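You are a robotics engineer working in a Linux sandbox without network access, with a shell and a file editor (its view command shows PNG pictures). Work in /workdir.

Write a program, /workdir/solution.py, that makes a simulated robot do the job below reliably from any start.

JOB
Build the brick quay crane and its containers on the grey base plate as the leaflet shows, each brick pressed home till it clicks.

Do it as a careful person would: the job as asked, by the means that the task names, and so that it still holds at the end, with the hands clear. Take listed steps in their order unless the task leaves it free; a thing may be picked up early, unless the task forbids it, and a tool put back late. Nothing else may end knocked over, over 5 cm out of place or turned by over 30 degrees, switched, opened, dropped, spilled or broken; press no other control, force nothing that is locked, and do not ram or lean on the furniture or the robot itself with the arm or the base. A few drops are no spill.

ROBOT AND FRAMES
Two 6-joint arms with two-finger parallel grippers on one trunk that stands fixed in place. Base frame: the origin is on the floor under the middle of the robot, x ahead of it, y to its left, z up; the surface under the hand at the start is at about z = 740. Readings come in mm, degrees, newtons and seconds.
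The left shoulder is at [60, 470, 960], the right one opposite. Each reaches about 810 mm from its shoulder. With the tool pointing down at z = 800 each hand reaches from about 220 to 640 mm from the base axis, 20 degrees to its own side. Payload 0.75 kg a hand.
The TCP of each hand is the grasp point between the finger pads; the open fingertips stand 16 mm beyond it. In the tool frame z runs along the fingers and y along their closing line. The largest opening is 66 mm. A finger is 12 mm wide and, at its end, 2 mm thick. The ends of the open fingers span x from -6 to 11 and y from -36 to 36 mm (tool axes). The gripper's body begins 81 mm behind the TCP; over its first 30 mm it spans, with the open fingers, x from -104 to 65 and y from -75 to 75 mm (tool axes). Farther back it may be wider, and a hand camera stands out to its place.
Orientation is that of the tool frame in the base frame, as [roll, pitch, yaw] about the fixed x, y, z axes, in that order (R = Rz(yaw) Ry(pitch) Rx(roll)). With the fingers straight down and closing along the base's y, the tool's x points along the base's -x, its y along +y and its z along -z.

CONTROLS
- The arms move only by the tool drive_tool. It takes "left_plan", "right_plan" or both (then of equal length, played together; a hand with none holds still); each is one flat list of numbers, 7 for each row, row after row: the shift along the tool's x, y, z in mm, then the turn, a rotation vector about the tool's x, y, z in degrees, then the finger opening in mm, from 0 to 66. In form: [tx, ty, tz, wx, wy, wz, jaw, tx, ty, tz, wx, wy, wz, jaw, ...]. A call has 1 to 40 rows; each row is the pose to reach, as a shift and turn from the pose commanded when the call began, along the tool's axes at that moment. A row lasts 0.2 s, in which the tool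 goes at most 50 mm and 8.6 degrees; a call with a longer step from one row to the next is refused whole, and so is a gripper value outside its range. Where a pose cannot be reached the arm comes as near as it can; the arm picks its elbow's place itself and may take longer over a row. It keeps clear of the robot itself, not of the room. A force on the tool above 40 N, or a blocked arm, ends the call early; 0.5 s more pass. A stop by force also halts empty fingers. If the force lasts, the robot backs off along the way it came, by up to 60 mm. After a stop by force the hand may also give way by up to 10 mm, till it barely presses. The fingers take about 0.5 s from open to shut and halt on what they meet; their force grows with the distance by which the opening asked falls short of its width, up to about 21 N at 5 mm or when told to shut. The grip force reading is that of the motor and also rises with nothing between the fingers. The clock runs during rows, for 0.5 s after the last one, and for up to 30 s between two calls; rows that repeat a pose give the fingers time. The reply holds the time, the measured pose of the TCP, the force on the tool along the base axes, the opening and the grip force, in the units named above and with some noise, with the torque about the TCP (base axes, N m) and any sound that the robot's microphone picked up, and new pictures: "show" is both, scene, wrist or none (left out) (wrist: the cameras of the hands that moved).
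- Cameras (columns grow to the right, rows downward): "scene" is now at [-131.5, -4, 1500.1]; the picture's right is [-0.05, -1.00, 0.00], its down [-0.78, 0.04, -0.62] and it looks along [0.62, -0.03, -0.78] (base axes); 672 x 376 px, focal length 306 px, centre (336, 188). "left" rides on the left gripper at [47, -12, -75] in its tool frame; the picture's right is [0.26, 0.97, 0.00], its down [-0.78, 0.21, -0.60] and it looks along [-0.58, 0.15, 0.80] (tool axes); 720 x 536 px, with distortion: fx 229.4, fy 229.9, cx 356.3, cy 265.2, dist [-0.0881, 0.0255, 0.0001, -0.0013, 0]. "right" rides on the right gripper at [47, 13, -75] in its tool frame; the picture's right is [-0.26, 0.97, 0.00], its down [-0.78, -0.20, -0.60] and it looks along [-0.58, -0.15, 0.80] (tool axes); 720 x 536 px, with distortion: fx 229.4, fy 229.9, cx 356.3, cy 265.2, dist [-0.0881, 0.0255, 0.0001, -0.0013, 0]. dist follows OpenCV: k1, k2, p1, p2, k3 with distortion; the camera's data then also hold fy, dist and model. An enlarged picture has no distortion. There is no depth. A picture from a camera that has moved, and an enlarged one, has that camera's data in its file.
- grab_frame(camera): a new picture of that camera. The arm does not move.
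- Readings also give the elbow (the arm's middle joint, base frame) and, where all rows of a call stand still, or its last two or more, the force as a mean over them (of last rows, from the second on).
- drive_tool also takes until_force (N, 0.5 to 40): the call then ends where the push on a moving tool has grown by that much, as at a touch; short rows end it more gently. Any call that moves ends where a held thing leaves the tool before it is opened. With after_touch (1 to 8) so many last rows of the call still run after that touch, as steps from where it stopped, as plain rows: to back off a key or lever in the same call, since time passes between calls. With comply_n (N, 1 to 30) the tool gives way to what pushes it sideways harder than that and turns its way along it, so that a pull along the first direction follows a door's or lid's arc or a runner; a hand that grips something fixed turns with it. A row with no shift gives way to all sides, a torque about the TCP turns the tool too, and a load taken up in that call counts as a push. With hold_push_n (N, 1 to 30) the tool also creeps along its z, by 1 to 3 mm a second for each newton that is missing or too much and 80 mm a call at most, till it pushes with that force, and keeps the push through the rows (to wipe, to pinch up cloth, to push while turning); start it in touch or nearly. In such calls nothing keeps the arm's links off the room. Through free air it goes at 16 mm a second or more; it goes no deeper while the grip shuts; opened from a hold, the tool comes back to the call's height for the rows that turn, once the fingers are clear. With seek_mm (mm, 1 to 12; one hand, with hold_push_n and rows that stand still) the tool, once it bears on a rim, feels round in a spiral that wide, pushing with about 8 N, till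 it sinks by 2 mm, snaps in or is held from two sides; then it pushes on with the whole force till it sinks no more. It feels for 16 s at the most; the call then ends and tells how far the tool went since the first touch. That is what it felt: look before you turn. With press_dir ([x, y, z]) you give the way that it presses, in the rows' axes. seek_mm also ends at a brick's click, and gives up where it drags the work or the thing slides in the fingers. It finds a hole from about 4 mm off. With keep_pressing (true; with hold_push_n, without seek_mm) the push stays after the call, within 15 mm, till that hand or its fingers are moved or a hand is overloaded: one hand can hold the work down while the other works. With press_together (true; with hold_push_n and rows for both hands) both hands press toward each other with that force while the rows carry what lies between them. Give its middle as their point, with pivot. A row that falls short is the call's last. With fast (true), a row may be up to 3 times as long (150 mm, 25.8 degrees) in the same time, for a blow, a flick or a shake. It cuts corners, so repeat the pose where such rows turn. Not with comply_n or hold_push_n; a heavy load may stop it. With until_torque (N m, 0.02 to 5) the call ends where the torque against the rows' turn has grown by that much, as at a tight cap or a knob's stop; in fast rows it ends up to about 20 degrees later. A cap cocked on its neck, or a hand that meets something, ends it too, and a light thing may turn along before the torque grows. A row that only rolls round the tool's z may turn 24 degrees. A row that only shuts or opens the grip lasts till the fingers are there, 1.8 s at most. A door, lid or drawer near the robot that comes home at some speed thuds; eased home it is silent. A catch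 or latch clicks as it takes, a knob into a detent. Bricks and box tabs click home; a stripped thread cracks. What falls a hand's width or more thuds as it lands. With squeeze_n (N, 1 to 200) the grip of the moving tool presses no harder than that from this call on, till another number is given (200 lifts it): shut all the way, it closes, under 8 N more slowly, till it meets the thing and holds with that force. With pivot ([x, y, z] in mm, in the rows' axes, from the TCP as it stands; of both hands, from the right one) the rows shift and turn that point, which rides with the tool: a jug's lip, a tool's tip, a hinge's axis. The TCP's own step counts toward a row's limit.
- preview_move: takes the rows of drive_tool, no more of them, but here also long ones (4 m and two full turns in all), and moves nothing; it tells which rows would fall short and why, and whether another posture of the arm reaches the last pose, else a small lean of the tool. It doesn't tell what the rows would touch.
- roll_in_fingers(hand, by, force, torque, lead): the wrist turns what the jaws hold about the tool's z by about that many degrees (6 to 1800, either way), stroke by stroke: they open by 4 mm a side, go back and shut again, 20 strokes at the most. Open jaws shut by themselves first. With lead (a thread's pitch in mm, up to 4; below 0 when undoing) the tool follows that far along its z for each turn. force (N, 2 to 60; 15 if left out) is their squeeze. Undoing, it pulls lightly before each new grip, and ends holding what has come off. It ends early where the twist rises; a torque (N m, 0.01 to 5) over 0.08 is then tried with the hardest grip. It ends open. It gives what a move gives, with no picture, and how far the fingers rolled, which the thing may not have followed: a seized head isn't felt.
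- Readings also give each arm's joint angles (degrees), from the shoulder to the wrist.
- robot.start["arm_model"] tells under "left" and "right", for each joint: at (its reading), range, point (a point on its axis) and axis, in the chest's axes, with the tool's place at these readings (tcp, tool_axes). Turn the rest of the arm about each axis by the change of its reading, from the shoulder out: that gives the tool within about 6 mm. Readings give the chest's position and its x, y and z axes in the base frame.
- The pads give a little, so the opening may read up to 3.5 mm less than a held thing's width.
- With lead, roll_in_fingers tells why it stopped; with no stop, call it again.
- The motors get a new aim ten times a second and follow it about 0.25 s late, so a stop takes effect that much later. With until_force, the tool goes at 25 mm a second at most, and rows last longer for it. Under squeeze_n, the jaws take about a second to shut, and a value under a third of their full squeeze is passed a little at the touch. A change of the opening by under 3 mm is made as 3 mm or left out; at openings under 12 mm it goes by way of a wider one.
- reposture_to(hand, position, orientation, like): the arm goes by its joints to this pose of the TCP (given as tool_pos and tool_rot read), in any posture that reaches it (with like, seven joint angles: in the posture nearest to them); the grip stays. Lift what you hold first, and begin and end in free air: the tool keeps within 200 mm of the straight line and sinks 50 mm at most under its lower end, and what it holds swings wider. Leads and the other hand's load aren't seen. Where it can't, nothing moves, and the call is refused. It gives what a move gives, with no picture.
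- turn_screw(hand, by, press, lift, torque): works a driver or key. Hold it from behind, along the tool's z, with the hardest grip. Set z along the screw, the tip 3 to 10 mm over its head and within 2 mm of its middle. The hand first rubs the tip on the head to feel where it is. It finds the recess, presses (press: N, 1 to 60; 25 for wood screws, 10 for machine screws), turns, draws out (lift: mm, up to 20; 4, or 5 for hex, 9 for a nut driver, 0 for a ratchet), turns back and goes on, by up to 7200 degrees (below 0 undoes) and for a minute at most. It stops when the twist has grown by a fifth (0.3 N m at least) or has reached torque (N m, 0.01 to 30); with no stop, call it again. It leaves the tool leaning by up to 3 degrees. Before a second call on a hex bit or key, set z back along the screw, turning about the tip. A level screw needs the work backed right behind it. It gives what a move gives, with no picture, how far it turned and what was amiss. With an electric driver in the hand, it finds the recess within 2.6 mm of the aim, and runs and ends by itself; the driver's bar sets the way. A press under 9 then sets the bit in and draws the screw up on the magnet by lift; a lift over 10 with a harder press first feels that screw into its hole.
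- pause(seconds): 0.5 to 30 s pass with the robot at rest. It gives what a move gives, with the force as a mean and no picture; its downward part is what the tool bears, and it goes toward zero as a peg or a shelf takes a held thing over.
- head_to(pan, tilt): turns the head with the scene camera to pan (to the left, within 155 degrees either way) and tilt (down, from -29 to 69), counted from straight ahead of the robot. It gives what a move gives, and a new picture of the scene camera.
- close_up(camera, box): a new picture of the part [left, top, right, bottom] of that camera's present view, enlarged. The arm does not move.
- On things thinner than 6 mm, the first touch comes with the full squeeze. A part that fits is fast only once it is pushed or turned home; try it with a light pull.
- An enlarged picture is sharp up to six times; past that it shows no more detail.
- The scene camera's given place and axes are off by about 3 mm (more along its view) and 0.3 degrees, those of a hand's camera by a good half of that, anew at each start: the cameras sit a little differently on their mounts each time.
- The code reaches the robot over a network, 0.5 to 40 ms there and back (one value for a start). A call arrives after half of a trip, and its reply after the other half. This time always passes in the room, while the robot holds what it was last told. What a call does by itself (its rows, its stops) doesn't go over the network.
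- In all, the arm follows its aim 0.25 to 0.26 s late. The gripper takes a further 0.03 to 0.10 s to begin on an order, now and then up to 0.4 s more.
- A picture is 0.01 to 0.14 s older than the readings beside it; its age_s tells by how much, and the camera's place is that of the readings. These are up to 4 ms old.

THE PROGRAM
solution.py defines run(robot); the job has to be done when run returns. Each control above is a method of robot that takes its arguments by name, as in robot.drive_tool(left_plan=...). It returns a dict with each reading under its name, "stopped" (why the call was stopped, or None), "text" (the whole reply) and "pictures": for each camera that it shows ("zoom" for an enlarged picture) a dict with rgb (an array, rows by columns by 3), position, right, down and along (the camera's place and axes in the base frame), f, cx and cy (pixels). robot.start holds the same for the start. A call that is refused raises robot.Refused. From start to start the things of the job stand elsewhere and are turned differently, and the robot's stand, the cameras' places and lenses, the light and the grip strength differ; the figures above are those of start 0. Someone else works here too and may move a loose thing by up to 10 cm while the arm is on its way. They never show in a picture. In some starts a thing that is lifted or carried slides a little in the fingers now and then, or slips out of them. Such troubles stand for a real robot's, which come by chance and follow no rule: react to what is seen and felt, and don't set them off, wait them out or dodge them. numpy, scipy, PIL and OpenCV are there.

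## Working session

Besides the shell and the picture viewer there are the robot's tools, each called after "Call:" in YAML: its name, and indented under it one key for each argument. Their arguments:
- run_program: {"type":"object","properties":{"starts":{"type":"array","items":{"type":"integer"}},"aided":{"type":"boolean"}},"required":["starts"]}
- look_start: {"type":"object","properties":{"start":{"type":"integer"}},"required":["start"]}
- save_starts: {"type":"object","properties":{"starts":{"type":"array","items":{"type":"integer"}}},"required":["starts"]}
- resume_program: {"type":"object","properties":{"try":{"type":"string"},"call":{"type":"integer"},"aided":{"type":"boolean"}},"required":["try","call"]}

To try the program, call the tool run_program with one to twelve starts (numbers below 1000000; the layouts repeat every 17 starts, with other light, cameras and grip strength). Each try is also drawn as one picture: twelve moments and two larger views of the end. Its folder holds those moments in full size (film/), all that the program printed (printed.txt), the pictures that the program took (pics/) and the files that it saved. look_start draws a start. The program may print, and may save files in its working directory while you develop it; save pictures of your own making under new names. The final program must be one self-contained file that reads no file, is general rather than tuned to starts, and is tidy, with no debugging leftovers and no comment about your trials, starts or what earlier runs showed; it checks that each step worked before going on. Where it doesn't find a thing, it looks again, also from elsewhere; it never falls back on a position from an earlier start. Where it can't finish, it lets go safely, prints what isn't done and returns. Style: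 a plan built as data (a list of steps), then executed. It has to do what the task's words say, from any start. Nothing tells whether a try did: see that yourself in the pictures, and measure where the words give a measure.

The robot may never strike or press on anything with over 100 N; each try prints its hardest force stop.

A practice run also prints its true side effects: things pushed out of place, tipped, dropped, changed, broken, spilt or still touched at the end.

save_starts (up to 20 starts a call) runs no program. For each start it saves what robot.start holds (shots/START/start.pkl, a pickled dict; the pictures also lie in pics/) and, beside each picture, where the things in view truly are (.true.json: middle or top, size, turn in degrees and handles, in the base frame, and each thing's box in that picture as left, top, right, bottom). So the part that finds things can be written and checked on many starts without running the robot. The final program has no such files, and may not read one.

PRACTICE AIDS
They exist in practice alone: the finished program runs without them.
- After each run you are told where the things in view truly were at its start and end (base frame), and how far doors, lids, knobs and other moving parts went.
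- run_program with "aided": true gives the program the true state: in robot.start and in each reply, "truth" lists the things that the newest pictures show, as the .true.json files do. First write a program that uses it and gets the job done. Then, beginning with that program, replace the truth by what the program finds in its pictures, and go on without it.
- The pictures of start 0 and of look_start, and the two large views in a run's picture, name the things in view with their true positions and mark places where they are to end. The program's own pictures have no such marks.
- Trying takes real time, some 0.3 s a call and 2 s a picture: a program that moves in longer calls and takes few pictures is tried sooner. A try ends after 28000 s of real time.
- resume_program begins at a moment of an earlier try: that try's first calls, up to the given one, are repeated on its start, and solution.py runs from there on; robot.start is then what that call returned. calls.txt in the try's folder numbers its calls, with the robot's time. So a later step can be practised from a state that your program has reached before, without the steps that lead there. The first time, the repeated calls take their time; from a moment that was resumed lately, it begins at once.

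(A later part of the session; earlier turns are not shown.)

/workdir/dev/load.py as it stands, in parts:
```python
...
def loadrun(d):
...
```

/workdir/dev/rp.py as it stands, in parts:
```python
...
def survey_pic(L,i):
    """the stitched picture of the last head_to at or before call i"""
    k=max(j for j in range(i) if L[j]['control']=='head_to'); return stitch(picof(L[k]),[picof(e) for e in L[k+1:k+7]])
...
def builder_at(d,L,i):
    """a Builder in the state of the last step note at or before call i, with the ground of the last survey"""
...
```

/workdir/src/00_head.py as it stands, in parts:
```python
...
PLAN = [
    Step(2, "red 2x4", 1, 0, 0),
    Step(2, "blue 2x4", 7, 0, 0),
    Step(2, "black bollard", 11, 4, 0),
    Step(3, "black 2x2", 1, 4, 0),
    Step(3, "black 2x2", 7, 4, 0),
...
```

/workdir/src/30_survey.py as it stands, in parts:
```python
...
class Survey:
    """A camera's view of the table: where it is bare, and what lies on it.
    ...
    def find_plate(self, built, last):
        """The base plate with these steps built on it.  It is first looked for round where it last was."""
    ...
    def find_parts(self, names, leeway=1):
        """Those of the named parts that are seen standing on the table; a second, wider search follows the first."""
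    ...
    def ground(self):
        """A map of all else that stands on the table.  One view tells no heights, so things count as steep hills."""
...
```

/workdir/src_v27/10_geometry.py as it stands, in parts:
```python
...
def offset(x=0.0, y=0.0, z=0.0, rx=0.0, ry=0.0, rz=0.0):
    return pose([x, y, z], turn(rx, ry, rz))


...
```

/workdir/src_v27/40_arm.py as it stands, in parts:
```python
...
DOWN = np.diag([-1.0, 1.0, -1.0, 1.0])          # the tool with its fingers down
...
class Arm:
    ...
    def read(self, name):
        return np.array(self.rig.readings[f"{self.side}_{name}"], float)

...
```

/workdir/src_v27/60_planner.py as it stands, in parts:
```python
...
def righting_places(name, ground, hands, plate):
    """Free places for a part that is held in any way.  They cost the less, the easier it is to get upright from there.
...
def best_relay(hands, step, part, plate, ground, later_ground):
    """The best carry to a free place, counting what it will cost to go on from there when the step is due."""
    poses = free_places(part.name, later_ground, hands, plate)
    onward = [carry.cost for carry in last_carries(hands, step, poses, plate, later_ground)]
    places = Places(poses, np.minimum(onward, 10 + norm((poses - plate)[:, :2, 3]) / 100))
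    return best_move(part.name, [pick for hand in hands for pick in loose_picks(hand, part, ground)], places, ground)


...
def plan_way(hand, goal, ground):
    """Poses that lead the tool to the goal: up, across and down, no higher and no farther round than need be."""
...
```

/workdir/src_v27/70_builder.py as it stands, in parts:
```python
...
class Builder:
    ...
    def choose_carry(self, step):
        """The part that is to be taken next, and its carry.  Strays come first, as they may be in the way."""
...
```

Call:
run_program:
  starts: [116,117,118,119,120,121,122,123,124,125,126,127]

```text
start 116: the program ran to its end; ended at 1124 s after 617 calls; force stops 0; side effects: none; picture: runs/028_start116/film.png
truly, at the start (base frame, mm): grey base plate middle [446.0, -225.0, 745.0], turned 92.0 degrees; red two-by-four brick middle [628.0, -479.0, 752.0], turned 62.0 degrees; blue two-by-four brick middle [357.0, -230.0, 752.0], turned -90.0 degrees; black round brick middle [600.0, 93.0, 752.0], turned 145.0 degrees; black two-by-two brick middle [545.0, -100.0, 752.0], turned 107.0 degrees; black two-by-two brick middle [467.0, -480.0, 752.0], turned -132.0 degrees; green two-by-four brick middle [356.0, 42.0, 752.0], turned 83.0 degrees; white two-by-three brick middle [411.0, 120.0, 752.0], turned 56.0 degrees; yellow two-by-two brick middle [457.0, 213.0, 752.0], turned 44.0 degrees; yellow two-by-two brick middle [559.0, -457.0, 752.0], turned -41.0 degrees; yellow two-by-two brick middle [537.0, -323.0, 752.0], turned -77.0 degrees; yellow two-by-two brick middle [604.0, -285.0, 752.0], turned 142.0 degrees; yellow two-by-ten building plate middle [472.0, 44.0, 745.0], turned -92.0 degrees; blue two-by-two brick middle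 [385.0, -515.0, 752.0], turned -150.0 degrees; red two-by-two brick middle [545.0, 11.0, 752.0], turned -1.0 degrees; clear blue two-by-two brick middle [493.0, -555.0, 752.0], turned 130.0 degrees
truly, at the end (base frame, mm): grey base plate middle [444.0, -228.0, 745.0], turned 93.0 degrees; red two-by-four brick middle [410.0, -182.0, 758.0], turned -87.0 degrees; blue two-by-four brick middle [414.0, -277.0, 758.0], turned -87.0 degrees; black round brick middle [472.0, -315.0, 758.0], turned -108.0 degrees; black two-by-two brick middle [477.0, -259.0, 758.0], turned -178.0 degrees; black two-by-two brick middle [473.0, -163.0, 758.0], turned 93.0 degrees; green two-by-four brick middle [410.0, -198.0, 777.0], turned -87.0 degrees; white two-by-three brick middle [413.0, -269.0, 777.0], turned -87.0 degrees; yellow two-by-two brick middle [477.0, -259.0, 797.0], turned -177.0 degrees; yellow two-by-two brick middle [473.0, -163.0, 797.0], turned -177.0 degrees; yellow two-by-two brick middle [473.0, -163.0, 777.0], turned 93.0 degrees; yellow two-by-two brick middle [477.0, -259.0, 777.0], turned -177.0 degrees; yellow two-by-ten building plate middle [476.0, -227.0, 809.0], turned 93.0 degrees; blue two-by-two brick middle [473.0, -163.0, 822.0], turned 93.0 degrees; red two-by-two brick middle [475.0, -211.0, 822.0], turned 93.0 degrees; clear blue two-by-two brick middle [477.0, -259.0, 822.0], turned 3.0 degrees
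built 19 heard {'click': 19, 'pop': 0, 'thud': 0} calls 617 {'taps': 90, 'pics': 252, 'surveys': 2, 'pushes': 1, 'picks': 24} real 2189

start 117: the program ran to its end; ended at 1154 s after 638 calls; force stops 0; side effects: none; picture: runs/028_start117/film.png
truly, at the start (base frame, mm): grey base plate middle [401.0, -173.0, 745.0], turned 90.0 degrees; red two-by-four brick middle [516.0, -209.0, 752.0], turned 160.0 degrees; blue two-by-four brick middle [507.0, -455.0, 752.0], turned 27.0 degrees; black round brick middle [266.0, -67.0, 752.0], turned -42.0 degrees; black two-by-two brick middle [329.0, 41.0, 752.0], turned 105.0 degrees; black two-by-two brick middle [485.0, -523.0, 752.0], turned -177.0 degrees; green two-by-four brick middle [375.0, 248.0, 752.0], turned -133.0 degrees; white two-by-three brick middle [587.0, 23.0, 752.0], turned 26.0 degrees; yellow two-by-two brick middle [583.0, -286.0, 752.0], turned 63.0 degrees; yellow two-by-two brick middle [522.0, -18.0, 752.0], turned -68.0 degrees; yellow two-by-two brick middle [407.0, -475.0, 752.0], turned 169.0 degrees; yellow two-by-two brick middle [335.0, -352.0, 752.0], turned 62.0 degrees; yellow two-by-ten building plate middle [400.0, 57.0, 745.0], turned -83.0 degrees; blue two-by-two brick middle [512.0, -119.0, 752.0], turned 77.0 degrees; red two-by-two brick middle [316.0, 176.0, 752.0], turned 20.0 degrees; clear blue two-by-two brick middle [478.0, -361.0, 752.0], turned 55.0 degrees
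truly, at the end (base frame, mm): grey base plate middle [398.0, -173.0, 745.0], turned 92.0 degrees; red two-by-four brick middle [364.0, -126.0, 758.0], turned -88.0 degrees; blue two-by-four brick middle [368.0, -222.0, 758.0], turned -88.0 degrees; black round brick middle [425.0, -260.0, 758.0], turned 79.0 degrees; black two-by-two brick middle [427.0, -108.0, 758.0], turned 2.0 degrees; black two-by-two brick middle [431.0, -204.0, 758.0], turned 92.0 degrees; green two-by-four brick middle [364.0, -142.0, 777.0], turned 92.0 degrees; white two-by-three brick middle [367.0, -214.0, 777.0], turned -88.0 degrees; yellow two-by-two brick middle [431.0, -204.0, 777.0], turned -178.0 degrees; yellow two-by-two brick middle [431.0, -204.0, 797.0], turned 2.0 degrees; yellow two-by-two brick middle [427.0, -108.0, 797.0], turned 2.0 degrees; yellow two-by-two brick middle [427.0, -108.0, 777.0], turned -88.0 degrees; yellow two-by-ten building plate middle [429.0, -172.0, 809.0], turned 92.0 degrees; blue two-by-two brick middle [427.0, -108.0, 822.0], turned 2.0 degrees; red two-by-two brick middle [429.0, -156.0, 822.0], turned -88.0 degrees; clear blue two-by-two brick middle [431.0, -204.0, 822.0], turned -88.0 degrees
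panel 4, white 2x3: drive_tool was refused: row 7 steps farther than a row can; nothing moved
built 19 heard {'click': 19, 'pop': 0, 'thud': 0} calls 637 {'taps': 93, 'pics': 271, 'surveys': 3, 'pushes': 2, 'picks': 24} real 2413

start 118: the program ran to its end; ended at 1326 s after 707 calls; force stops 3, the hardest at 43 N; side effects: none; picture: runs/028_start118/film.png
truly, at the start (base frame, mm): grey base plate middle [396.0, -131.0, 745.0], turned -91.0 degrees; red two-by-four brick middle [566.0, -224.0, 752.0], turned -62.0 degrees; blue two-by-four brick middle [456.0, -480.0, 752.0], turned -123.0 degrees; black round brick middle [289.0, -60.0, 752.0], turned -31.0 degrees; black two-by-two brick middle [462.0, -264.0, 752.0], turned -57.0 degrees; black two-by-two brick middle [578.0, -338.0, 752.0], turned 26.0 degrees; green two-by-four brick middle [353.0, 152.0, 752.0], turned -56.0 degrees; white two-by-three brick middle [314.0, 263.0, 752.0], turned 122.0 degrees; yellow two-by-two brick middle [573.0, -147.0, 752.0], turned -179.0 degrees; yellow two-by-two brick middle [297.0, -134.0, 752.0], turned -62.0 degrees; yellow two-by-two brick middle [371.0, -429.0, 752.0], turned 14.0 degrees; yellow two-by-two brick middle [375.0, -334.0, 752.0], turned -124.0 degrees; yellow two-by-ten building plate middle [471.0, 94.0, 745.0], turned -76.0 degrees; blue two-by-two brick middle [303.0, -315.0, 752.0], turned 57.0 degrees; red two-by-two brick middle [543.0, -93.0, 752.0], turned -65.0 degrees; clear blue two-by-two brick middle [400.0, -263.0, 752.0], turned 99.0 degrees
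truly, at the end (base frame, mm): grey base plate middle [393.0, -145.0, 745.0], turned -91.0 degrees; red two-by-four brick middle [362.0, -96.0, 758.0], turned 89.0 degrees; blue two-by-four brick middle [360.0, -192.0, 758.0], turned 89.0 degrees; black round brick middle [415.0, -233.0, 758.0], turned -117.0 degrees; black two-by-two brick middle [426.0, -81.0, 758.0], turned 89.0 degrees; black two-by-two brick middle [424.0, -177.0, 758.0], turned 179.0 degrees; green two-by-four brick middle [361.0, -112.0, 777.0], turned 89.0 degrees; white two-by-three brick middle [360.0, -184.0, 777.0], turned -91.0 degrees; yellow two-by-two brick middle [424.0, -177.0, 796.0], turned -1.0 degrees; yellow two-by-two brick middle [426.0, -81.0, 777.0], turned 179.0 degrees; yellow two-by-two brick middle [426.0, -81.0, 796.0], turned 179.0 degrees; yellow two-by-two brick middle [424.0, -177.0, 777.0], turned 179.0 degrees; yellow two-by-ten building plate middle [425.0, -145.0, 809.0], turned -91.0 degrees; blue two-by-two brick middle [426.0, -81.0, 822.0], turned -91.0 degrees; red two-by-two brick middle [425.0, -129.0, 822.0], turned 179.0 degrees; clear blue two-by-two brick middle [424.0, -177.0, 822.0], turned -91.0 degrees
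panel 6, yellow 2x2: the yellow 2x2 is not where it was
built 19 heard {'click': 19, 'pop': 1, 'thud': 0} calls 707 {'taps': 98, 'pics': 268, 'surveys': 3, 'pushes': 1, 'picks': 24} real 2480

start 119: the program ran to its end; ended at 1195 s after 654 calls; force stops 0; side effects: none; picture: runs/028_start119/film.png
truly, at the start (base frame, mm): grey base plate middle [414.0, -85.0, 745.0], turned 83.0 degrees; red two-by-four brick middle [579.0, -135.0, 752.0], turned -77.0 degrees; blue two-by-four brick middle [482.0, -277.0, 752.0], turned 54.0 degrees; black round brick middle [531.0, -177.0, 752.0], turned 23.0 degrees; black two-by-two brick middle [655.0, 137.0, 752.0], turned -104.0 degrees; black two-by-two brick middle [471.0, -374.0, 752.0], turned 148.0 degrees; green two-by-four brick middle [392.0, 388.0, 752.0], turned 113.0 degrees; white two-by-three brick middle [362.0, 62.0, 752.0], turned 87.0 degrees; yellow two-by-two brick middle [498.0, 221.0, 752.0], turned -7.0 degrees; yellow two-by-two brick middle [316.0, -56.0, 752.0], turned -11.0 degrees; yellow two-by-two brick middle [570.0, -225.0, 752.0], turned -77.0 degrees; yellow two-by-two brick middle [366.0, -236.0, 752.0], turned 3.0 degrees; yellow two-by-ten building plate middle [374.0, 222.0, 745.0], turned -21.0 degrees; blue two-by-two brick middle [302.0, -243.0, 752.0], turned 19.0 degrees; red two-by-two brick middle [405.0, 141.0, 752.0], turned -156.0 degrees; clear blue two-by-two brick middle [561.0, -309.0, 752.0], turned -47.0 degrees
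truly, at the end (base frame, mm): grey base plate middle [414.0, -85.0, 745.0], turned 83.0 degrees; red two-by-four brick middle [388.0, -33.0, 758.0], turned 83.0 degrees; blue two-by-four brick middle [376.0, -128.0, 758.0], turned -97.0 degrees; black round brick middle [427.0, -175.0, 758.0], turned -67.0 degrees; black two-by-two brick middle [442.0, -120.0, 758.0], turned 83.0 degrees; black two-by-two brick middle [454.0, -25.0, 758.0], turned -7.0 degrees; green two-by-four brick middle [387.0, -49.0, 777.0], turned -97.0 degrees; white two-by-three brick middle [377.0, -120.0, 777.0], turned 83.0 degrees; yellow two-by-two brick middle [442.0, -121.0, 796.0], turned -97.0 degrees; yellow two-by-two brick middle [454.0, -25.0, 777.0], turned -97.0 degrees; yellow two-by-two brick middle [454.0, -25.0, 796.0], turned 83.0 degrees; yellow two-by-two brick middle [442.0, -121.0, 777.0], turned -97.0 degrees; yellow two-by-ten building plate middle [446.0, -89.0, 809.0], turned 83.0 degrees; blue two-by-two brick middle [454.0, -25.0, 822.0], turned -97.0 degrees; red two-by-two brick middle [448.0, -73.0, 822.0], turned 83.0 degrees; clear blue two-by-two brick middle [442.0, -121.0, 822.0], turned 173.0 degrees
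panel 3, black 2x2: the black 2x2 is not where it was
built 19 heard {'click': 19, 'pop': 0, 'thud': 0} calls 654 {'taps': 93, 'pics': 275, 'surveys': 3, 'pushes': 0, 'picks': 28} real 2280

start 120: the program ran to its end; ended at 1350 s after 680 calls; force stops 0; side effects: none; picture: runs/028_start120/film.png
truly, at the start (base frame, mm): grey base plate middle [401.0, -73.0, 745.0], turned 90.0 degrees; red two-by-four brick middle [297.0, -269.0, 752.0], turned 80.0 degrees; blue two-by-four brick middle [441.0, -257.0, 752.0], turned -90.0 degrees; black round brick middle [547.0, 134.0, 752.0], turned -115.0 degrees; black two-by-two brick middle [431.0, 241.0, 752.0], turned -169.0 degrees; black two-by-two brick middle [485.0, 21.0, 752.0], turned -167.0 degrees; green two-by-four brick middle [335.0, 189.0, 752.0], turned 85.0 degrees; white two-by-three brick middle [308.0, 59.0, 752.0], turned -93.0 degrees; yellow two-by-two brick middle [641.0, 120.0, 752.0], turned 15.0 degrees; yellow two-by-two brick middle [530.0, -345.0, 752.0], turned -17.0 degrees; yellow two-by-two brick middle [378.0, -324.0, 752.0], turned 31.0 degrees; yellow two-by-two brick middle [314.0, -80.0, 752.0], turned 6.0 degrees; yellow two-by-ten building plate middle [534.0, -81.0, 745.0], turned 134.0 degrees; blue two-by-two brick middle [506.0, -220.0, 752.0], turned -14.0 degrees; red two-by-two brick middle [498.0, 160.0, 752.0], turned -108.0 degrees; clear blue two-by-two brick middle [376.0, -205.0, 752.0], turned -69.0 degrees
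truly, at the end (base frame, mm): grey base plate middle [407.0, -70.0, 745.0], turned 88.0 degrees; red two-by-four brick middle [376.0, -21.0, 758.0], turned -92.0 degrees; blue two-by-four brick middle [373.0, -117.0, 758.0], turned 88.0 degrees; black round brick middle [428.0, -158.0, 758.0], turned -114.0 degrees; black two-by-two brick middle [438.0, -103.0, 758.0], turned 178.0 degrees; black two-by-two brick middle [441.0, -7.0, 758.0], turned 178.0 degrees; green two-by-four brick middle [376.0, -37.0, 777.0], turned -92.0 degrees; white two-by-three brick middle [374.0, -109.0, 777.0], turned -92.0 degrees; yellow two-by-two brick middle [438.0, -103.0, 797.0], turned 88.0 degrees; yellow two-by-two brick middle [440.0, -7.0, 796.0], turned 178.0 degrees; yellow two-by-two brick middle [438.0, -103.0, 777.0], turned -2.0 degrees; yellow two-by-two brick middle [440.0, -7.0, 777.0], turned -92.0 degrees; yellow two-by-ten building plate middle [438.0, -71.0, 809.0], turned 88.0 degrees; blue two-by-two brick middle [440.0, -7.0, 822.0], turned 178.0 degrees; red two-by-two brick middle [439.0, -55.0, 822.0], turned 88.0 degrees; clear blue two-by-two brick middle [437.0, -103.0, 822.0], turned 178.0 degrees
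panel 2, red 2x4: the red 2x4 is not where it was
panel 6, yellow 2x2: the base plate is not where it was
built 19 heard {'click': 19, 'pop': 0, 'thud': 0} calls 680 {'taps': 88, 'pics': 272, 'surveys': 4, 'pushes': 1, 'picks': 29} real 2432

start 121: the program did not end by itself; ended at 404 s after 224 calls; force stops 0; side effects: none; picture: runs/028_start121/film.png
truly, at the start (base frame, mm): grey base plate middle [418.0, -75.0, 745.0], turned 86.0 degrees; red two-by-four brick middle [531.0, -79.0, 752.0], turned 104.0 degrees; blue two-by-four brick middle [530.0, -309.0, 752.0], turned -93.0 degrees; black round brick middle [343.0, 62.0, 752.0], turned 38.0 degrees; black two-by-two brick middle [306.0, -8.0, 752.0], turned -138.0 degrees; black two-by-two brick middle [328.0, -186.0, 752.0], turned -174.0 degrees; green two-by-four brick middle [362.0, 368.0, 752.0], turned 14.0 degrees; white two-by-three brick middle [576.0, 95.0, 752.0], turned -155.0 degrees; yellow two-by-two brick middle [384.0, -211.0, 752.0], turned 151.0 degrees; yellow two-by-two brick middle [551.0, -190.0, 752.0], turned 169.0 degrees; yellow two-by-two brick middle [442.0, -285.0, 752.0], turned -33.0 degrees; yellow two-by-two brick middle [393.0, -378.0, 752.0], turned 51.0 degrees; yellow two-by-ten building plate middle [495.0, 184.0, 745.0], turned -94.0 degrees; blue two-by-two brick middle [585.0, -280.0, 752.0], turned 138.0 degrees; red two-by-two brick middle [403.0, 275.0, 752.0], turned -30.0 degrees; clear blue two-by-two brick middle [473.0, -407.0, 752.0], turned 106.0 degrees
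truly, at the end (base frame, mm): grey base plate middle [414.0, -80.0, 745.0], turned 84.0 degrees; red two-by-four brick middle [387.0, -29.0, 758.0], turned 84.0 degrees; blue two-by-four brick middle [377.0, -125.0, 758.0], turned 84.0 degrees; black round brick middle [429.0, -170.0, 758.0], turned 96.0 degrees; black two-by-two brick middle [452.0, -20.0, 758.0], turned 84.0 degrees; black two-by-two brick middle [443.0, -115.0, 758.0], turned 174.0 degrees; green two-by-four brick middle [385.0, -45.0, 777.0], turned -96.0 degrees; white two-by-three brick middle [571.0, 88.0, 752.0], turned -135.0 degrees; yellow two-by-two brick middle [384.0, -211.0, 752.0], turned 151.0 degrees; yellow two-by-two brick middle [551.0, -190.0, 752.0], turned 169.0 degrees; yellow two-by-two brick middle [442.0, -285.0, 752.0], turned -33.0 degrees; yellow two-by-two brick middle [393.0, -378.0, 752.0], turned 51.0 degrees; yellow two-by-ten building plate middle [495.0, 184.0, 745.0], turned -94.0 degrees; blue two-by-two brick middle [585.0, -280.0, 752.0], turned 138.0 degrees; red two-by-two brick middle [403.0, 275.0, 752.0], turned -30.0 degrees; clear blue two-by-two brick middle [473.0, -407.0, 752.0], turned 106.0 degrees
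panel 4, white 2x3: the left arm was stopped in row 5 (left hand): the held thing left the tool; the commanded pose is now the measured one

start 122: the program ran to its end; ended at 1293 s after 687 calls; force stops 0; side effects: none; picture: runs/028_start122/film.png
truly, at the start (base frame, mm): grey base plate middle [405.0, -143.0, 745.0], turned 90.0 degrees; red two-by-four brick middle [520.0, -290.0, 752.0], turned 83.0 degrees; blue two-by-four brick middle [308.0, -212.0, 752.0], turned -76.0 degrees; black round brick middle [554.0, -181.0, 752.0], turned 3.0 degrees; black two-by-two brick middle [567.0, -123.0, 752.0], turned 176.0 degrees; black two-by-two brick middle [489.0, -122.0, 752.0], turned 2.0 degrees; green two-by-four brick middle [327.0, 234.0, 752.0], turned 45.0 degrees; white two-by-three brick middle [286.0, 53.0, 752.0], turned 90.0 degrees; yellow two-by-two brick middle [572.0, 133.0, 752.0], turned 29.0 degrees; yellow two-by-two brick middle [360.0, -317.0, 752.0], turned 36.0 degrees; yellow two-by-two brick middle [300.0, -82.0, 752.0], turned 47.0 degrees; yellow two-by-two brick middle [390.0, -455.0, 752.0], turned 38.0 degrees; yellow two-by-ten building plate middle [401.0, 54.0, 745.0], turned 160.0 degrees; blue two-by-two brick middle [437.0, -353.0, 752.0], turned -89.0 degrees; red two-by-two brick middle [526.0, 75.0, 752.0], turned -154.0 degrees; clear blue two-by-two brick middle [511.0, -205.0, 752.0], turned -86.0 degrees
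truly, at the end (base frame, mm): grey base plate middle [397.0, -152.0, 745.0], turned 93.0 degrees; red two-by-four brick middle [363.0, -105.0, 758.0], turned -87.0 degrees; blue two-by-four brick middle [367.0, -201.0, 758.0], turned 93.0 degrees; black round brick middle [425.0, -239.0, 758.0], turned 169.0 degrees; black two-by-two brick middle [430.0, -182.0, 758.0], turned -87.0 degrees; black two-by-two brick middle [426.0, -86.0, 758.0], turned -87.0 degrees; green two-by-four brick middle [363.0, -121.0, 777.0], turned -88.0 degrees; white two-by-three brick middle [367.0, -193.0, 777.0], turned -88.0 degrees; yellow two-by-two brick middle [430.0, -182.0, 797.0], turned 3.0 degrees; yellow two-by-two brick middle [430.0, -182.0, 777.0], turned 3.0 degrees; yellow two-by-two brick middle [426.0, -86.0, 777.0], turned -177.0 degrees; yellow two-by-two brick middle [426.0, -86.0, 797.0], turned -87.0 degrees; yellow two-by-ten building plate middle [428.0, -150.0, 809.0], turned 93.0 degrees; blue two-by-two brick middle [425.0, -86.0, 822.0], turned 93.0 degrees; red two-by-two brick middle [428.0, -134.0, 822.0], turned 3.0 degrees; clear blue two-by-two brick middle [430.0, -182.0, 822.0], turned 3.0 degrees
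panel 10, black drum: the black drum is not where it was
built 19 heard {'click': 19, 'pop': 0, 'thud': 0} calls 687 {'taps': 102, 'pics': 288, 'surveys': 3, 'pushes': 1, 'picks': 28} real 2428

start 123: the program did not end by itself; ended at 680 s after 357 calls; force stops 0; side effects: none; picture: runs/028_start123/film.png
truly, at the start (base frame, mm): grey base plate middle [511.0, -122.0, 745.0], turned -58.0 degrees; red two-by-four brick middle [577.0, -286.0, 752.0], turned 88.0 degrees; blue two-by-four brick middle [343.0, -72.0, 752.0], turned -68.0 degrees; black round brick middle [627.0, 137.0, 752.0], turned -139.0 degrees; black two-by-two brick middle [345.0, -199.0, 752.0], turned -66.0 degrees; black two-by-two brick middle [312.0, -256.0, 752.0], turned 10.0 degrees; green two-by-four brick middle [330.0, 170.0, 752.0], turned -68.0 degrees; white two-by-three brick middle [341.0, 86.0, 752.0], turned 1.0 degrees; yellow two-by-two brick middle [576.0, 23.0, 752.0], turned -9.0 degrees; yellow two-by-two brick middle [455.0, -282.0, 752.0], turned 95.0 degrees; yellow two-by-two brick middle [276.0, -70.0, 752.0], turned -144.0 degrees; yellow two-by-two brick middle [564.0, -436.0, 752.0], turned -26.0 degrees; yellow two-by-ten building plate middle [441.0, 158.0, 745.0], turned -114.0 degrees; blue two-by-two brick middle [307.0, -353.0, 752.0], turned -145.0 degrees; red two-by-two brick middle [528.0, 99.0, 752.0], turned 175.0 degrees; clear blue two-by-two brick middle [456.0, -382.0, 752.0], turned 112.0 degrees
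truly, at the end (base frame, mm): grey base plate middle [488.0, -143.0, 745.0], turned -56.0 degrees; red two-by-four brick middle [434.0, -121.0, 758.0], turned -56.0 degrees; blue two-by-four brick middle [488.0, -201.0, 758.0], turned 124.0 degrees; black round brick middle [557.0, -203.0, 758.0], turned 108.0 degrees; black two-by-two brick middle [478.0, -72.0, 758.0], turned -56.0 degrees; black two-by-two brick middle [532.0, -152.0, 758.0], turned 34.0 degrees; green two-by-four brick middle [443.0, -135.0, 777.0], turned 124.0 degrees; white two-by-three brick middle [483.0, -194.0, 777.0], turned 124.0 degrees; yellow two-by-two brick middle [532.0, -152.0, 797.0], turned 34.0 degrees; yellow two-by-two brick middle [478.0, -72.0, 777.0], turned 124.0 degrees; yellow two-by-two brick middle [532.0, -152.0, 777.0], turned 34.0 degrees; yellow two-by-two brick middle [478.0, -72.0, 797.0], turned -56.0 degrees; yellow two-by-ten building plate middle [441.0, 158.0, 745.0], turned -114.0 degrees; blue two-by-two brick middle [307.0, -353.0, 752.0], turned -145.0 degrees; red two-by-two brick middle [528.0, 99.0, 752.0], turned 175.0 degrees; clear blue two-by-two brick middle [456.0, -382.0, 752.0], turned 112.0 degrees

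start 124: the program ran to its end; ended at 1099 s after 576 calls; force stops 0; side effects: none; picture: runs/028_start124/film.png
truly, at the start (base frame, mm): grey base plate middle [401.0, -73.0, 745.0], turned 90.0 degrees; red two-by-four brick middle [324.0, -278.0, 752.0], turned -8.0 degrees; blue two-by-four brick middle [481.0, -237.0, 752.0], turned -120.0 degrees; black round brick middle [440.0, 50.0, 752.0], turned -157.0 degrees; black two-by-two brick middle [651.0, 132.0, 752.0], turned 34.0 degrees; black two-by-two brick middle [514.0, 76.0, 752.0], turned -50.0 degrees; green two-by-four brick middle [311.0, 74.0, 752.0], turned 82.0 degrees; white two-by-three brick middle [310.0, 342.0, 752.0], turned -83.0 degrees; yellow two-by-two brick middle [539.0, -87.0, 752.0], turned -56.0 degrees; yellow two-by-two brick middle [543.0, -315.0, 752.0], turned 43.0 degrees; yellow two-by-two brick middle [306.0, -1.0, 752.0], turned 145.0 degrees; yellow two-by-two brick middle [528.0, -159.0, 752.0], turned -107.0 degrees; yellow two-by-ten building plate middle [411.0, 192.0, 745.0], turned 73.0 degrees; blue two-by-two brick middle [291.0, -92.0, 752.0], turned -115.0 degrees; red two-by-two brick middle [561.0, 153.0, 752.0], turned -11.0 degrees; clear blue two-by-two brick middle [379.0, -212.0, 752.0], turned 133.0 degrees
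truly, at the end (base frame, mm): grey base plate middle [396.0, -80.0, 745.0], turned 91.0 degrees; red two-by-four brick middle [364.0, -32.0, 758.0], turned 91.0 degrees; blue two-by-four brick middle [365.0, -128.0, 758.0], turned 91.0 degrees; black round brick middle [422.0, -167.0, 758.0], turned -129.0 degrees; black two-by-two brick middle [429.0, -111.0, 758.0], turned -89.0 degrees; black two-by-two brick middle [427.0, -15.0, 758.0], turned -89.0 degrees; green two-by-four brick middle [364.0, -48.0, 777.0], turned -89.0 degrees; white two-by-three brick middle [365.0, -120.0, 777.0], turned -89.0 degrees; yellow two-by-two brick middle [429.0, -111.0, 797.0], turned -89.0 degrees; yellow two-by-two brick middle [427.0, -15.0, 796.0], turned -89.0 degrees; yellow two-by-two brick middle [427.0, -15.0, 777.0], turned -89.0 degrees; yellow two-by-two brick middle [429.0, -111.0, 777.0], turned -179.0 degrees; yellow two-by-ten building plate middle [428.0, -79.0, 809.0], turned -89.0 degrees; blue two-by-two brick middle [427.0, -15.0, 822.0], turned -179.0 degrees; red two-by-two brick middle [428.0, -63.0, 822.0], turned -89.0 degrees; clear blue two-by-two brick middle [429.0, -111.0, 822.0], turned 1.0 degrees
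built 19 heard {'click': 19, 'pop': 0, 'thud': 0} calls 576 {'taps': 79, 'pics': 234, 'surveys': 2, 'pushes': 1, 'picks': 23} real 2211

start 125: the program ran to its end; ended at 1150 s after 632 calls; force stops 0; side effects: none; picture: runs/028_start125/film.png
truly, at the start (base frame, mm): grey base plate middle [345.0, -134.0, 745.0], turned 102.0 degrees; red two-by-four brick middle [523.0, -236.0, 752.0], turned -42.0 degrees; blue two-by-four brick middle [482.0, -320.0, 752.0], turned 120.0 degrees; black round brick middle [514.0, -42.0, 752.0], turned -27.0 degrees; black two-by-two brick middle [375.0, 79.0, 752.0], turned 80.0 degrees; black two-by-two brick middle [552.0, -466.0, 752.0], turned 156.0 degrees; green two-by-four brick middle [323.0, 282.0, 752.0], turned 58.0 degrees; white two-by-three brick middle [414.0, 22.0, 752.0], turned -176.0 degrees; yellow two-by-two brick middle [578.0, 187.0, 752.0], turned -64.0 degrees; yellow two-by-two brick middle [310.0, -281.0, 752.0], turned -23.0 degrees; yellow two-by-two brick middle [302.0, -370.0, 752.0], turned 102.0 degrees; yellow two-by-two brick middle [382.0, -324.0, 752.0], turned -121.0 degrees; yellow two-by-ten building plate middle [452.0, 152.0, 745.0], turned -105.0 degrees; blue two-by-two brick middle [324.0, -446.0, 752.0], turned -1.0 degrees; red two-by-two brick middle [522.0, 147.0, 752.0], turned -77.0 degrees; clear blue two-by-two brick middle [503.0, -126.0, 752.0], turned -163.0 degrees
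truly, at the end (base frame, mm): grey base plate middle [343.0, -138.0, 745.0], turned 102.0 degrees; red two-by-four brick middle [301.0, -98.0, 758.0], turned -78.0 degrees; blue two-by-four brick middle [321.0, -191.0, 758.0], turned -78.0 degrees; black round brick middle [384.0, -219.0, 758.0], turned 60.0 degrees; black two-by-two brick middle [381.0, -163.0, 758.0], turned 102.0 degrees; black two-by-two brick middle [361.0, -69.0, 758.0], turned -78.0 degrees; green two-by-four brick middle [305.0, -113.0, 777.0], turned -78.0 degrees; white two-by-three brick middle [320.0, -184.0, 777.0], turned -78.0 degrees; yellow two-by-two brick middle [380.0, -163.0, 797.0], turned -78.0 degrees; yellow two-by-two brick middle [361.0, -69.0, 777.0], turned -168.0 degrees; yellow two-by-two brick middle [361.0, -69.0, 797.0], turned 12.0 degrees; yellow two-by-two brick middle [381.0, -163.0, 777.0], turned -168.0 degrees; yellow two-by-ten building plate middle [374.0, -131.0, 809.0], turned -78.0 degrees; blue two-by-two brick middle [360.0, -69.0, 822.0], turned 12.0 degrees; red two-by-two brick middle [370.0, -116.0, 822.0], turned 12.0 degrees; clear blue two-by-two brick middle [380.0, -163.0, 822.0], turned 102.0 degrees
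panel 8, blue 2x2: the blue 2x2 is not where it was
built 19 heard {'click': 20, 'pop': 1, 'thud': 0} calls 632 {'taps': 86, 'pics': 258, 'surveys': 3, 'pushes': 2, 'picks': 26} real 2222

start 126: the program ran to its end; ended at 2631 s after 769 calls; force stops 2, the hardest at 40 N; side effects: none; picture: runs/028_start126/film.png
truly, at the start (base frame, mm): grey base plate middle [386.0, -108.0, 745.0], turned -173.0 degrees; red two-by-four brick middle [508.0, -216.0, 752.0], turned 5.0 degrees; blue two-by-four brick middle [355.0, -242.0, 752.0], turned 71.0 degrees; black round brick middle [284.0, 188.0, 752.0], turned 170.0 degrees; black two-by-two brick middle [537.0, -101.0, 752.0], turned 35.0 degrees; black two-by-two brick middle [582.0, -272.0, 752.0], turned -120.0 degrees; green two-by-four brick middle [311.0, 368.0, 752.0], turned 8.0 degrees; white two-by-three brick middle [337.0, 1.0, 752.0], turned 30.0 degrees; yellow two-by-two brick middle [678.0, 166.0, 752.0], turned -156.0 degrees; yellow two-by-two brick middle [440.0, -214.0, 752.0], turned -92.0 degrees; yellow two-by-two brick middle [413.0, 86.0, 752.0], turned 74.0 degrees; yellow two-by-two brick middle [507.0, -377.0, 752.0], turned -102.0 degrees; yellow two-by-ten building plate middle [396.0, 250.0, 745.0], turned -12.0 degrees; blue two-by-two brick middle [406.0, -336.0, 752.0], turned -122.0 degrees; red two-by-two brick middle [555.0, 202.0, 752.0], turned -146.0 degrees; clear blue two-by-two brick middle [500.0, -286.0, 752.0], turned 115.0 degrees
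truly, at the end (base frame, mm): grey base plate middle [384.0, -110.0, 745.0], turned -173.0 degrees; red two-by-four brick middle [428.0, -73.0, 758.0], turned -173.0 degrees; blue two-by-four brick middle [333.0, -85.0, 758.0], turned -173.0 degrees; black round brick middle [300.0, -145.0, 758.0], turned 178.0 degrees; black two-by-two brick middle [357.0, -146.0, 758.0], turned -83.0 degrees; black two-by-two brick middle [452.0, -134.0, 758.0], turned 97.0 degrees; green two-by-four brick middle [412.0, -75.0, 777.0], turned -173.0 degrees; white two-by-three brick middle [341.0, -84.0, 777.0], turned -173.0 degrees; yellow two-by-two brick middle [356.0, -146.0, 797.0], turned -83.0 degrees; yellow two-by-two brick middle [452.0, -134.0, 777.0], turned 97.0 degrees; yellow two-by-two brick middle [452.0, -134.0, 797.0], turned -173.0 degrees; yellow two-by-two brick middle [357.0, -146.0, 777.0], turned -173.0 degrees; yellow two-by-ten building plate middle [160.0, -106.0, 51.0], turned 61.0 degrees; blue two-by-two brick middle [406.0, -336.0, 752.0], turned -122.0 degrees; red two-by-two brick middle [555.0, 202.0, 752.0], turned -146.0 degrees; clear blue two-by-two brick middle [500.0, -286.0, 752.0], turned 115.0 degrees
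panel 7, yellow beam: the left arm was stopped in row 1 (left hand): the force on the tool passed its limit at 40 N (the readings are from after the stop); the commanded pose is now the measured one
panel 7, yellow beam: the yellow beam is not where it was
panel 7, yellow beam: the right arm was stopped in row 1 (right hand): the force on the tool passed its limit at 40 N (the readings are from after the stop); the commanded pose is now the measured one
panel 7, yellow beam: no yellow beam is to be seen
panel 7, yellow beam: no yellow beam is to be seen
panel 7, yellow beam: no yellow beam is to be seen
panel 7, yellow beam: no yellow beam is to be seen
not done: yellow beam (panel 7), blue 2x2 (panel 8), red 2x2 (panel 8), clear 2x2 (panel 8), white roof (panel 9), blue slope (panel 9), black drum (panel 10), orange lamp (panel 10)
built 11 heard {'click': 11, 'pop': 0, 'thud': 2} calls 769 {'taps': 62, 'pics': 430, 'surveys': 8, 'pushes': 0, 'picks': 18} real 5564

start 127: the program ran to its end; ended at 1216 s after 640 calls; force stops 0; side effects: none; picture: runs/028_start127/film.png
truly, at the start (base frame, mm): grey base plate middle [447.0, -117.0, 745.0], turned 91.0 degrees; red two-by-four brick middle [502.0, -313.0, 752.0], turned -117.0 degrees; blue two-by-four brick middle [556.0, -165.0, 752.0], turned 11.0 degrees; black round brick middle [379.0, 8.0, 752.0], turned 18.0 degrees; black two-by-two brick middle [402.0, 285.0, 752.0], turned -153.0 degrees; black two-by-two brick middle [350.0, -443.0, 752.0], turned 165.0 degrees; green two-by-four brick middle [470.0, 168.0, 752.0], turned -80.0 degrees; white two-by-three brick middle [639.0, 121.0, 752.0], turned 170.0 degrees; yellow two-by-two brick middle [623.0, 188.0, 752.0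], turned -118.0 degrees; yellow two-by-two brick middle [440.0, -461.0, 752.0], turned -36.0 degrees; yellow two-by-two brick middle [357.0, -138.0, 752.0], turned -117.0 degrees; yellow two-by-two brick middle [353.0, -373.0, 752.0], turned 90.0 degrees; yellow two-by-ten building plate middle [578.0, 35.0, 745.0], turned -10.0 degrees; blue two-by-two brick middle [425.0, -289.0, 752.0], turned 140.0 degrees; red two-by-two brick middle [424.0, 52.0, 752.0], turned -11.0 degrees; clear blue two-by-two brick middle [615.0, -313.0, 752.0], turned 76.0 degrees
truly, at the end (base frame, mm): grey base plate middle [439.0, -125.0, 745.0], turned 90.0 degrees; red two-by-four brick middle [407.0, -76.0, 758.0], turned 90.0 degrees; blue two-by-four brick middle [407.0, -172.0, 758.0], turned 90.0 degrees; black round brick middle [463.0, -213.0, 758.0], turned 169.0 degrees; black two-by-two brick middle [471.0, -157.0, 758.0], turned 90.0 degrees; black two-by-two brick middle [471.0, -61.0, 758.0], turned 0.0 degrees; green two-by-four brick middle [407.0, -92.0, 777.0], turned 90.0 degrees; white two-by-three brick middle [407.0, -164.0, 777.0], turned -90.0 degrees; yellow two-by-two brick middle [471.0, -157.0, 797.0], turned 90.0 degrees; yellow two-by-two brick middle [471.0, -61.0, 797.0], turned 180.0 degrees; yellow two-by-two brick middle [471.0, -61.0, 777.0], turned -90.0 degrees; yellow two-by-two brick middle [471.0, -157.0, 777.0], turned -90.0 degrees; yellow two-by-ten building plate middle [471.0, -125.0, 809.0], turned -90.0 degrees; blue two-by-two brick middle [471.0, -61.0, 822.0], turned 0.0 degrees; red two-by-two brick middle [471.0, -109.0, 822.0], turned 0.0 degrees; clear blue two-by-two brick middle [471.0, -157.0, 822.0], turned 180.0 degrees
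built 19 heard {'click': 19, 'pop': 0, 'thud': 0} calls 640 {'taps': 91, 'pics': 259, 'surveys': 2, 'pushes': 1, 'picks': 26} real 2262
```

```bash
cd /workdir; ls -la runs/028_start121 runs/028_start123; cat runs/028_start121/printed.txt runs/028_start123/printed.txt; tail -n 3 runs/028_start121/calls.txt runs/028_start123/calls.txt | cut -c1-300; free -m; cat /sys/fs/cgroup/memory.max /sys/fs/cgroup/memory.peak /sys/fs/cgroup/memory.events 2>/dev/null; dmesg 2>/dev/null | tail -5; df -h /workdir
```

```text
runs/028_start121:
total 1692
drwxr-xr-x   4 agent agent    4096 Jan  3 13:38 .
drwxr-xr-x 128 agent agent    4096 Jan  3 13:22 ..
-rw-r--r--   1 agent agent    4790 Jan  1  1970 calls.txt
drwxr-xr-x   2 agent agent    4096 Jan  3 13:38 film
-rw-r--r--   1 agent agent 1577063 Jan  1  1970 film.png
drwxr-xr-x   2 agent agent   12288 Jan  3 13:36 pics
-rw-r--r--   1 agent agent     140 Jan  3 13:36 printed.txt
-rw-r--r--   1 agent agent  111747 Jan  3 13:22 solution.py

runs/028_start123:
total 1636
drwxr-xr-x   4 agent agent    4096 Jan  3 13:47 .
drwxr-xr-x 128 agent agent    4096 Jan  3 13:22 ..
-rw-r--r--   1 agent agent    7766 Jan  1  1970 calls.txt
drwxr-xr-x   2 agent agent    4096 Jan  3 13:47 film
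-rw-r--r--   1 agent agent 1526059 Jan  1  1970 film.png
drwxr-xr-x   2 agent agent   12288 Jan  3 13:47 pics
-rw-r--r--   1 agent agent       0 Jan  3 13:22 printed.txt
-rw-r--r--   1 agent agent  111747 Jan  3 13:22 solution.py
panel 4, white 2x3: the left arm was stopped in row 5 (left hand): the held thing left the tool; the commanded pose is now the measured one
==> runs/028_start121/calls.txt <==
222 404.1 s close_up
223 404.2 s close_up
224 404.2 s close_up

==> runs/028_start123/calls.txt <==
355 680.3 s close_up
356 680.3 s close_up
357 680.4 s close_up
               total        used        free      shared  buff/cache   available
Mem:            3984         343        3548          13         347        3641
Swap:              0           0           0
Filesystem      Size  Used Avail Use% Mounted on
/dev/vda        252G   14G   68G  17% /
```

```bash
cd /workdir && grep -n 'STEP 11' runs/028_start126/trace.txt | head -3; grep -E '!!!!|>> ' runs/028_start126/trace.txt | grep -v click | cut -c1-140 | head -20; echo; grep -E '!!!!|>> ' runs/028_start118/trace.txt | grep -v 'heard: click' | cut -c1-140; echo;  grep -B8 -A3 '!!!!' runs/028_start117/trace.txt | cut -c1-160
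```

```text
403: 369 == STEP 11 yellow beam t=705
422: 400 == STEP 11 yellow beam t=772
432: 414 == STEP 11 yellow beam t=798
 384       >> ['stopped in row 1 (left hand): the force on the tool passed its limit at 40 N (the readings are from after the stop); the com
 384 !!!! put_down the left arm was stopped in row 1 (left hand): the force on the tool passed its limit at 40 N (the readings are from afte
 402 !!!! pick the yellow beam is not where it was
 421       >> ['stopped in row 1 (right hand): the force on the tool passed its limit at 40 N (the readings are from after the stop); the co
 421 !!!! grip the right arm was stopped in row 1 (right hand): the force on the tool passed its limit at 40 N (the readings are from after 
 447       >> ['heard: thud, thud']
 507 !!!! build no yellow beam is to be seen
 589 !!!! build no yellow beam is to be seen
 664 !!!! build no yellow beam is to be seen
 746 !!!! build no yellow beam is to be seen

 302 !!!! pick the yellow 2x2 is not where it was
 388       >> ['heard: pop']
 477       >> ['stopped in row 6 (right hand): the force on the tool passed its limit at 41 N (the readings are from after the stop); the co
 477 !!!! press the right arm was stopped in row 6 (right hand): the force on the tool passed its limit at 41 N (the readings are from after
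 487       >> ['stopped in row 6 (right hand): the force on the tool passed its limit at 40 N (the readings are from after the stop); the co
 487 !!!! press the right arm was stopped in row 6 (right hand): the force on the tool passed its limit at 40 N (the readings are from after
 497       >> ['stopped in row 6 (right hand): the force on the tool passed its limit at 43 N (the readings are from after the stop); the co
 497 !!!! press the right arm was stopped in row 6 (right hand): the force on the tool passed its limit at 43 N (the readings are from after

 211    locate 0.74 345 [-0.4  0.5 -0.2  0.2  0.1  0.1]
 212    grip 31.30
 214    load 0.73 309 [ 0.4  1.6 -0.   7.1 -0.2 -0.2] gap 31.30 over -5.8
 214  put_down right
 218    load 0.80 310 [ 0.  -0.   0.  -0.1  0.   0.1] gap 31.30 over -5.8
 219   descend miss [-0.2  1.3 -0.4] Fz 6.20
 221  put [299.9  41.3 -89.9]
 221  pick right white 2x3 [299.9  41.3 -89.9] lean 0 roll 0 twist -0 open 48 cost 0.0
 221 !!!! pick drive_tool was refused: row 7 steps farther than a row can; nothing moved
 231 survey plate [ 405.  -172.   -88.8] loose 13 built 6
 231  search [] missing []
 231 == STEP 6 white 2x3 t=446
```

```bash
cd /workdir && cat > dev/t30.py <<'EOF'
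# peak memory of the heavy parts
exec(open('/workdir/dev/rp.py').read())
import tracemalloc,resource
def peak(label,f):
    tracemalloc.start(); t=time.time(); r=f(); c,p=tracemalloc.get_traced_memory(); tracemalloc.stop(); print('%-22s peak %4.0f MB kept %3.0f  %.1f s  rss max %.0f'%(label,p/1e6,c/1e6,time.time()-t,resource.getrusage(0).ru_maxrss/1e3),flush=True); return r
d='028_start126'; L=loadrun(d)
pic=peak('stitch',lambda:survey_pic(L,14))
v=peak('Survey',lambda:Survey(pic)); P=peak('find_plate',lambda:v.find_plate((),None)); parts=peak('find_parts',lambda:v.find_parts([s.kind for s in PLAN])); g=peak('ground',v.ground)
peak('find_plate near',lambda:v.find_plate((),P))
b=builder_at(d,L,370); step=PLAN[11]
peak('choose beam',lambda:b.choose_carry(step))
for name in ('white 2x3','black bollard','yellow 2x2','blue slope'):
    peak('righting '+name,lambda:righting_places(name,b.ground(),b.hands,b.plate))
lamp=[p for p in b.loose if p.name=='orange lamp'][0]
peak('lamp relay',lambda:best_relay(b.hands,PLAN[-1],lamp,b.plate,b.ground(lamp),b.ground(lamp)))
peak('way',lambda:plan_way(b.hands[1],offset(400,-100,850)@DOWN,b.ground()))
EOF
python3 dev/t30.py; tail -n 12 runs/028_start123/calls.txt | tr '\n' ';'; tail -n 12 runs/028_start121/calls.txt | tr '\n' ';'
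```

```text
stitch                 peak   79 MB kept  27  0.7 s  rss max 185
Survey                 peak  265 MB kept  39  1.3 s  rss max 424
find_plate             peak  133 MB kept  12  6.6 s  rss max 424
find_parts             peak   19 MB kept   1  31.6 s  rss max 424
ground                 peak   37 MB kept   2  0.1 s  rss max 424
find_plate near        peak   44 MB kept   0  2.9 s  rss max 424
choose beam            peak   62 MB kept   0  1.0 s  rss max 553
righting white 2x3     peak  156 MB kept   0  2.4 s  rss max 563
righting black bollard peak  324 MB kept   0  5.4 s  rss max 739
righting yellow 2x2    peak  313 MB kept   0  4.7 s  rss max 739
righting blue slope    peak  112 MB kept   0  1.6 s  rss max 739
lamp relay             peak  106 MB kept   0  2.0 s  rss max 739
way                    peak    5 MB kept   0  0.5 s  rss max 739
346 667.2 s drive_tool;347 669.0 s drive_tool;348 671.1 s drive_tool;349 675.8 s drive_tool;350 679.1 s drive_tool;351 680.1 s head_to;352 680.2 s close_up;353 680.2 s close_up;354 680.2 s close_up;355 680.3 s close_up;356 680.3 s close_up;357 680.4 s close_up;213 391.4 s reposture_to;214 392.5 s drive_tool;215 394.6 s drive_tool;216 399.3 s drive_tool;217 403.0 s drive_tool;218 404.0 s head_to;219 404.0 s close_up;220 404.1 s close_up;221 404.1 s close_up;222 404.1 s close_up;223 404.2 s close_up;224 404.2 s close_up;
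```

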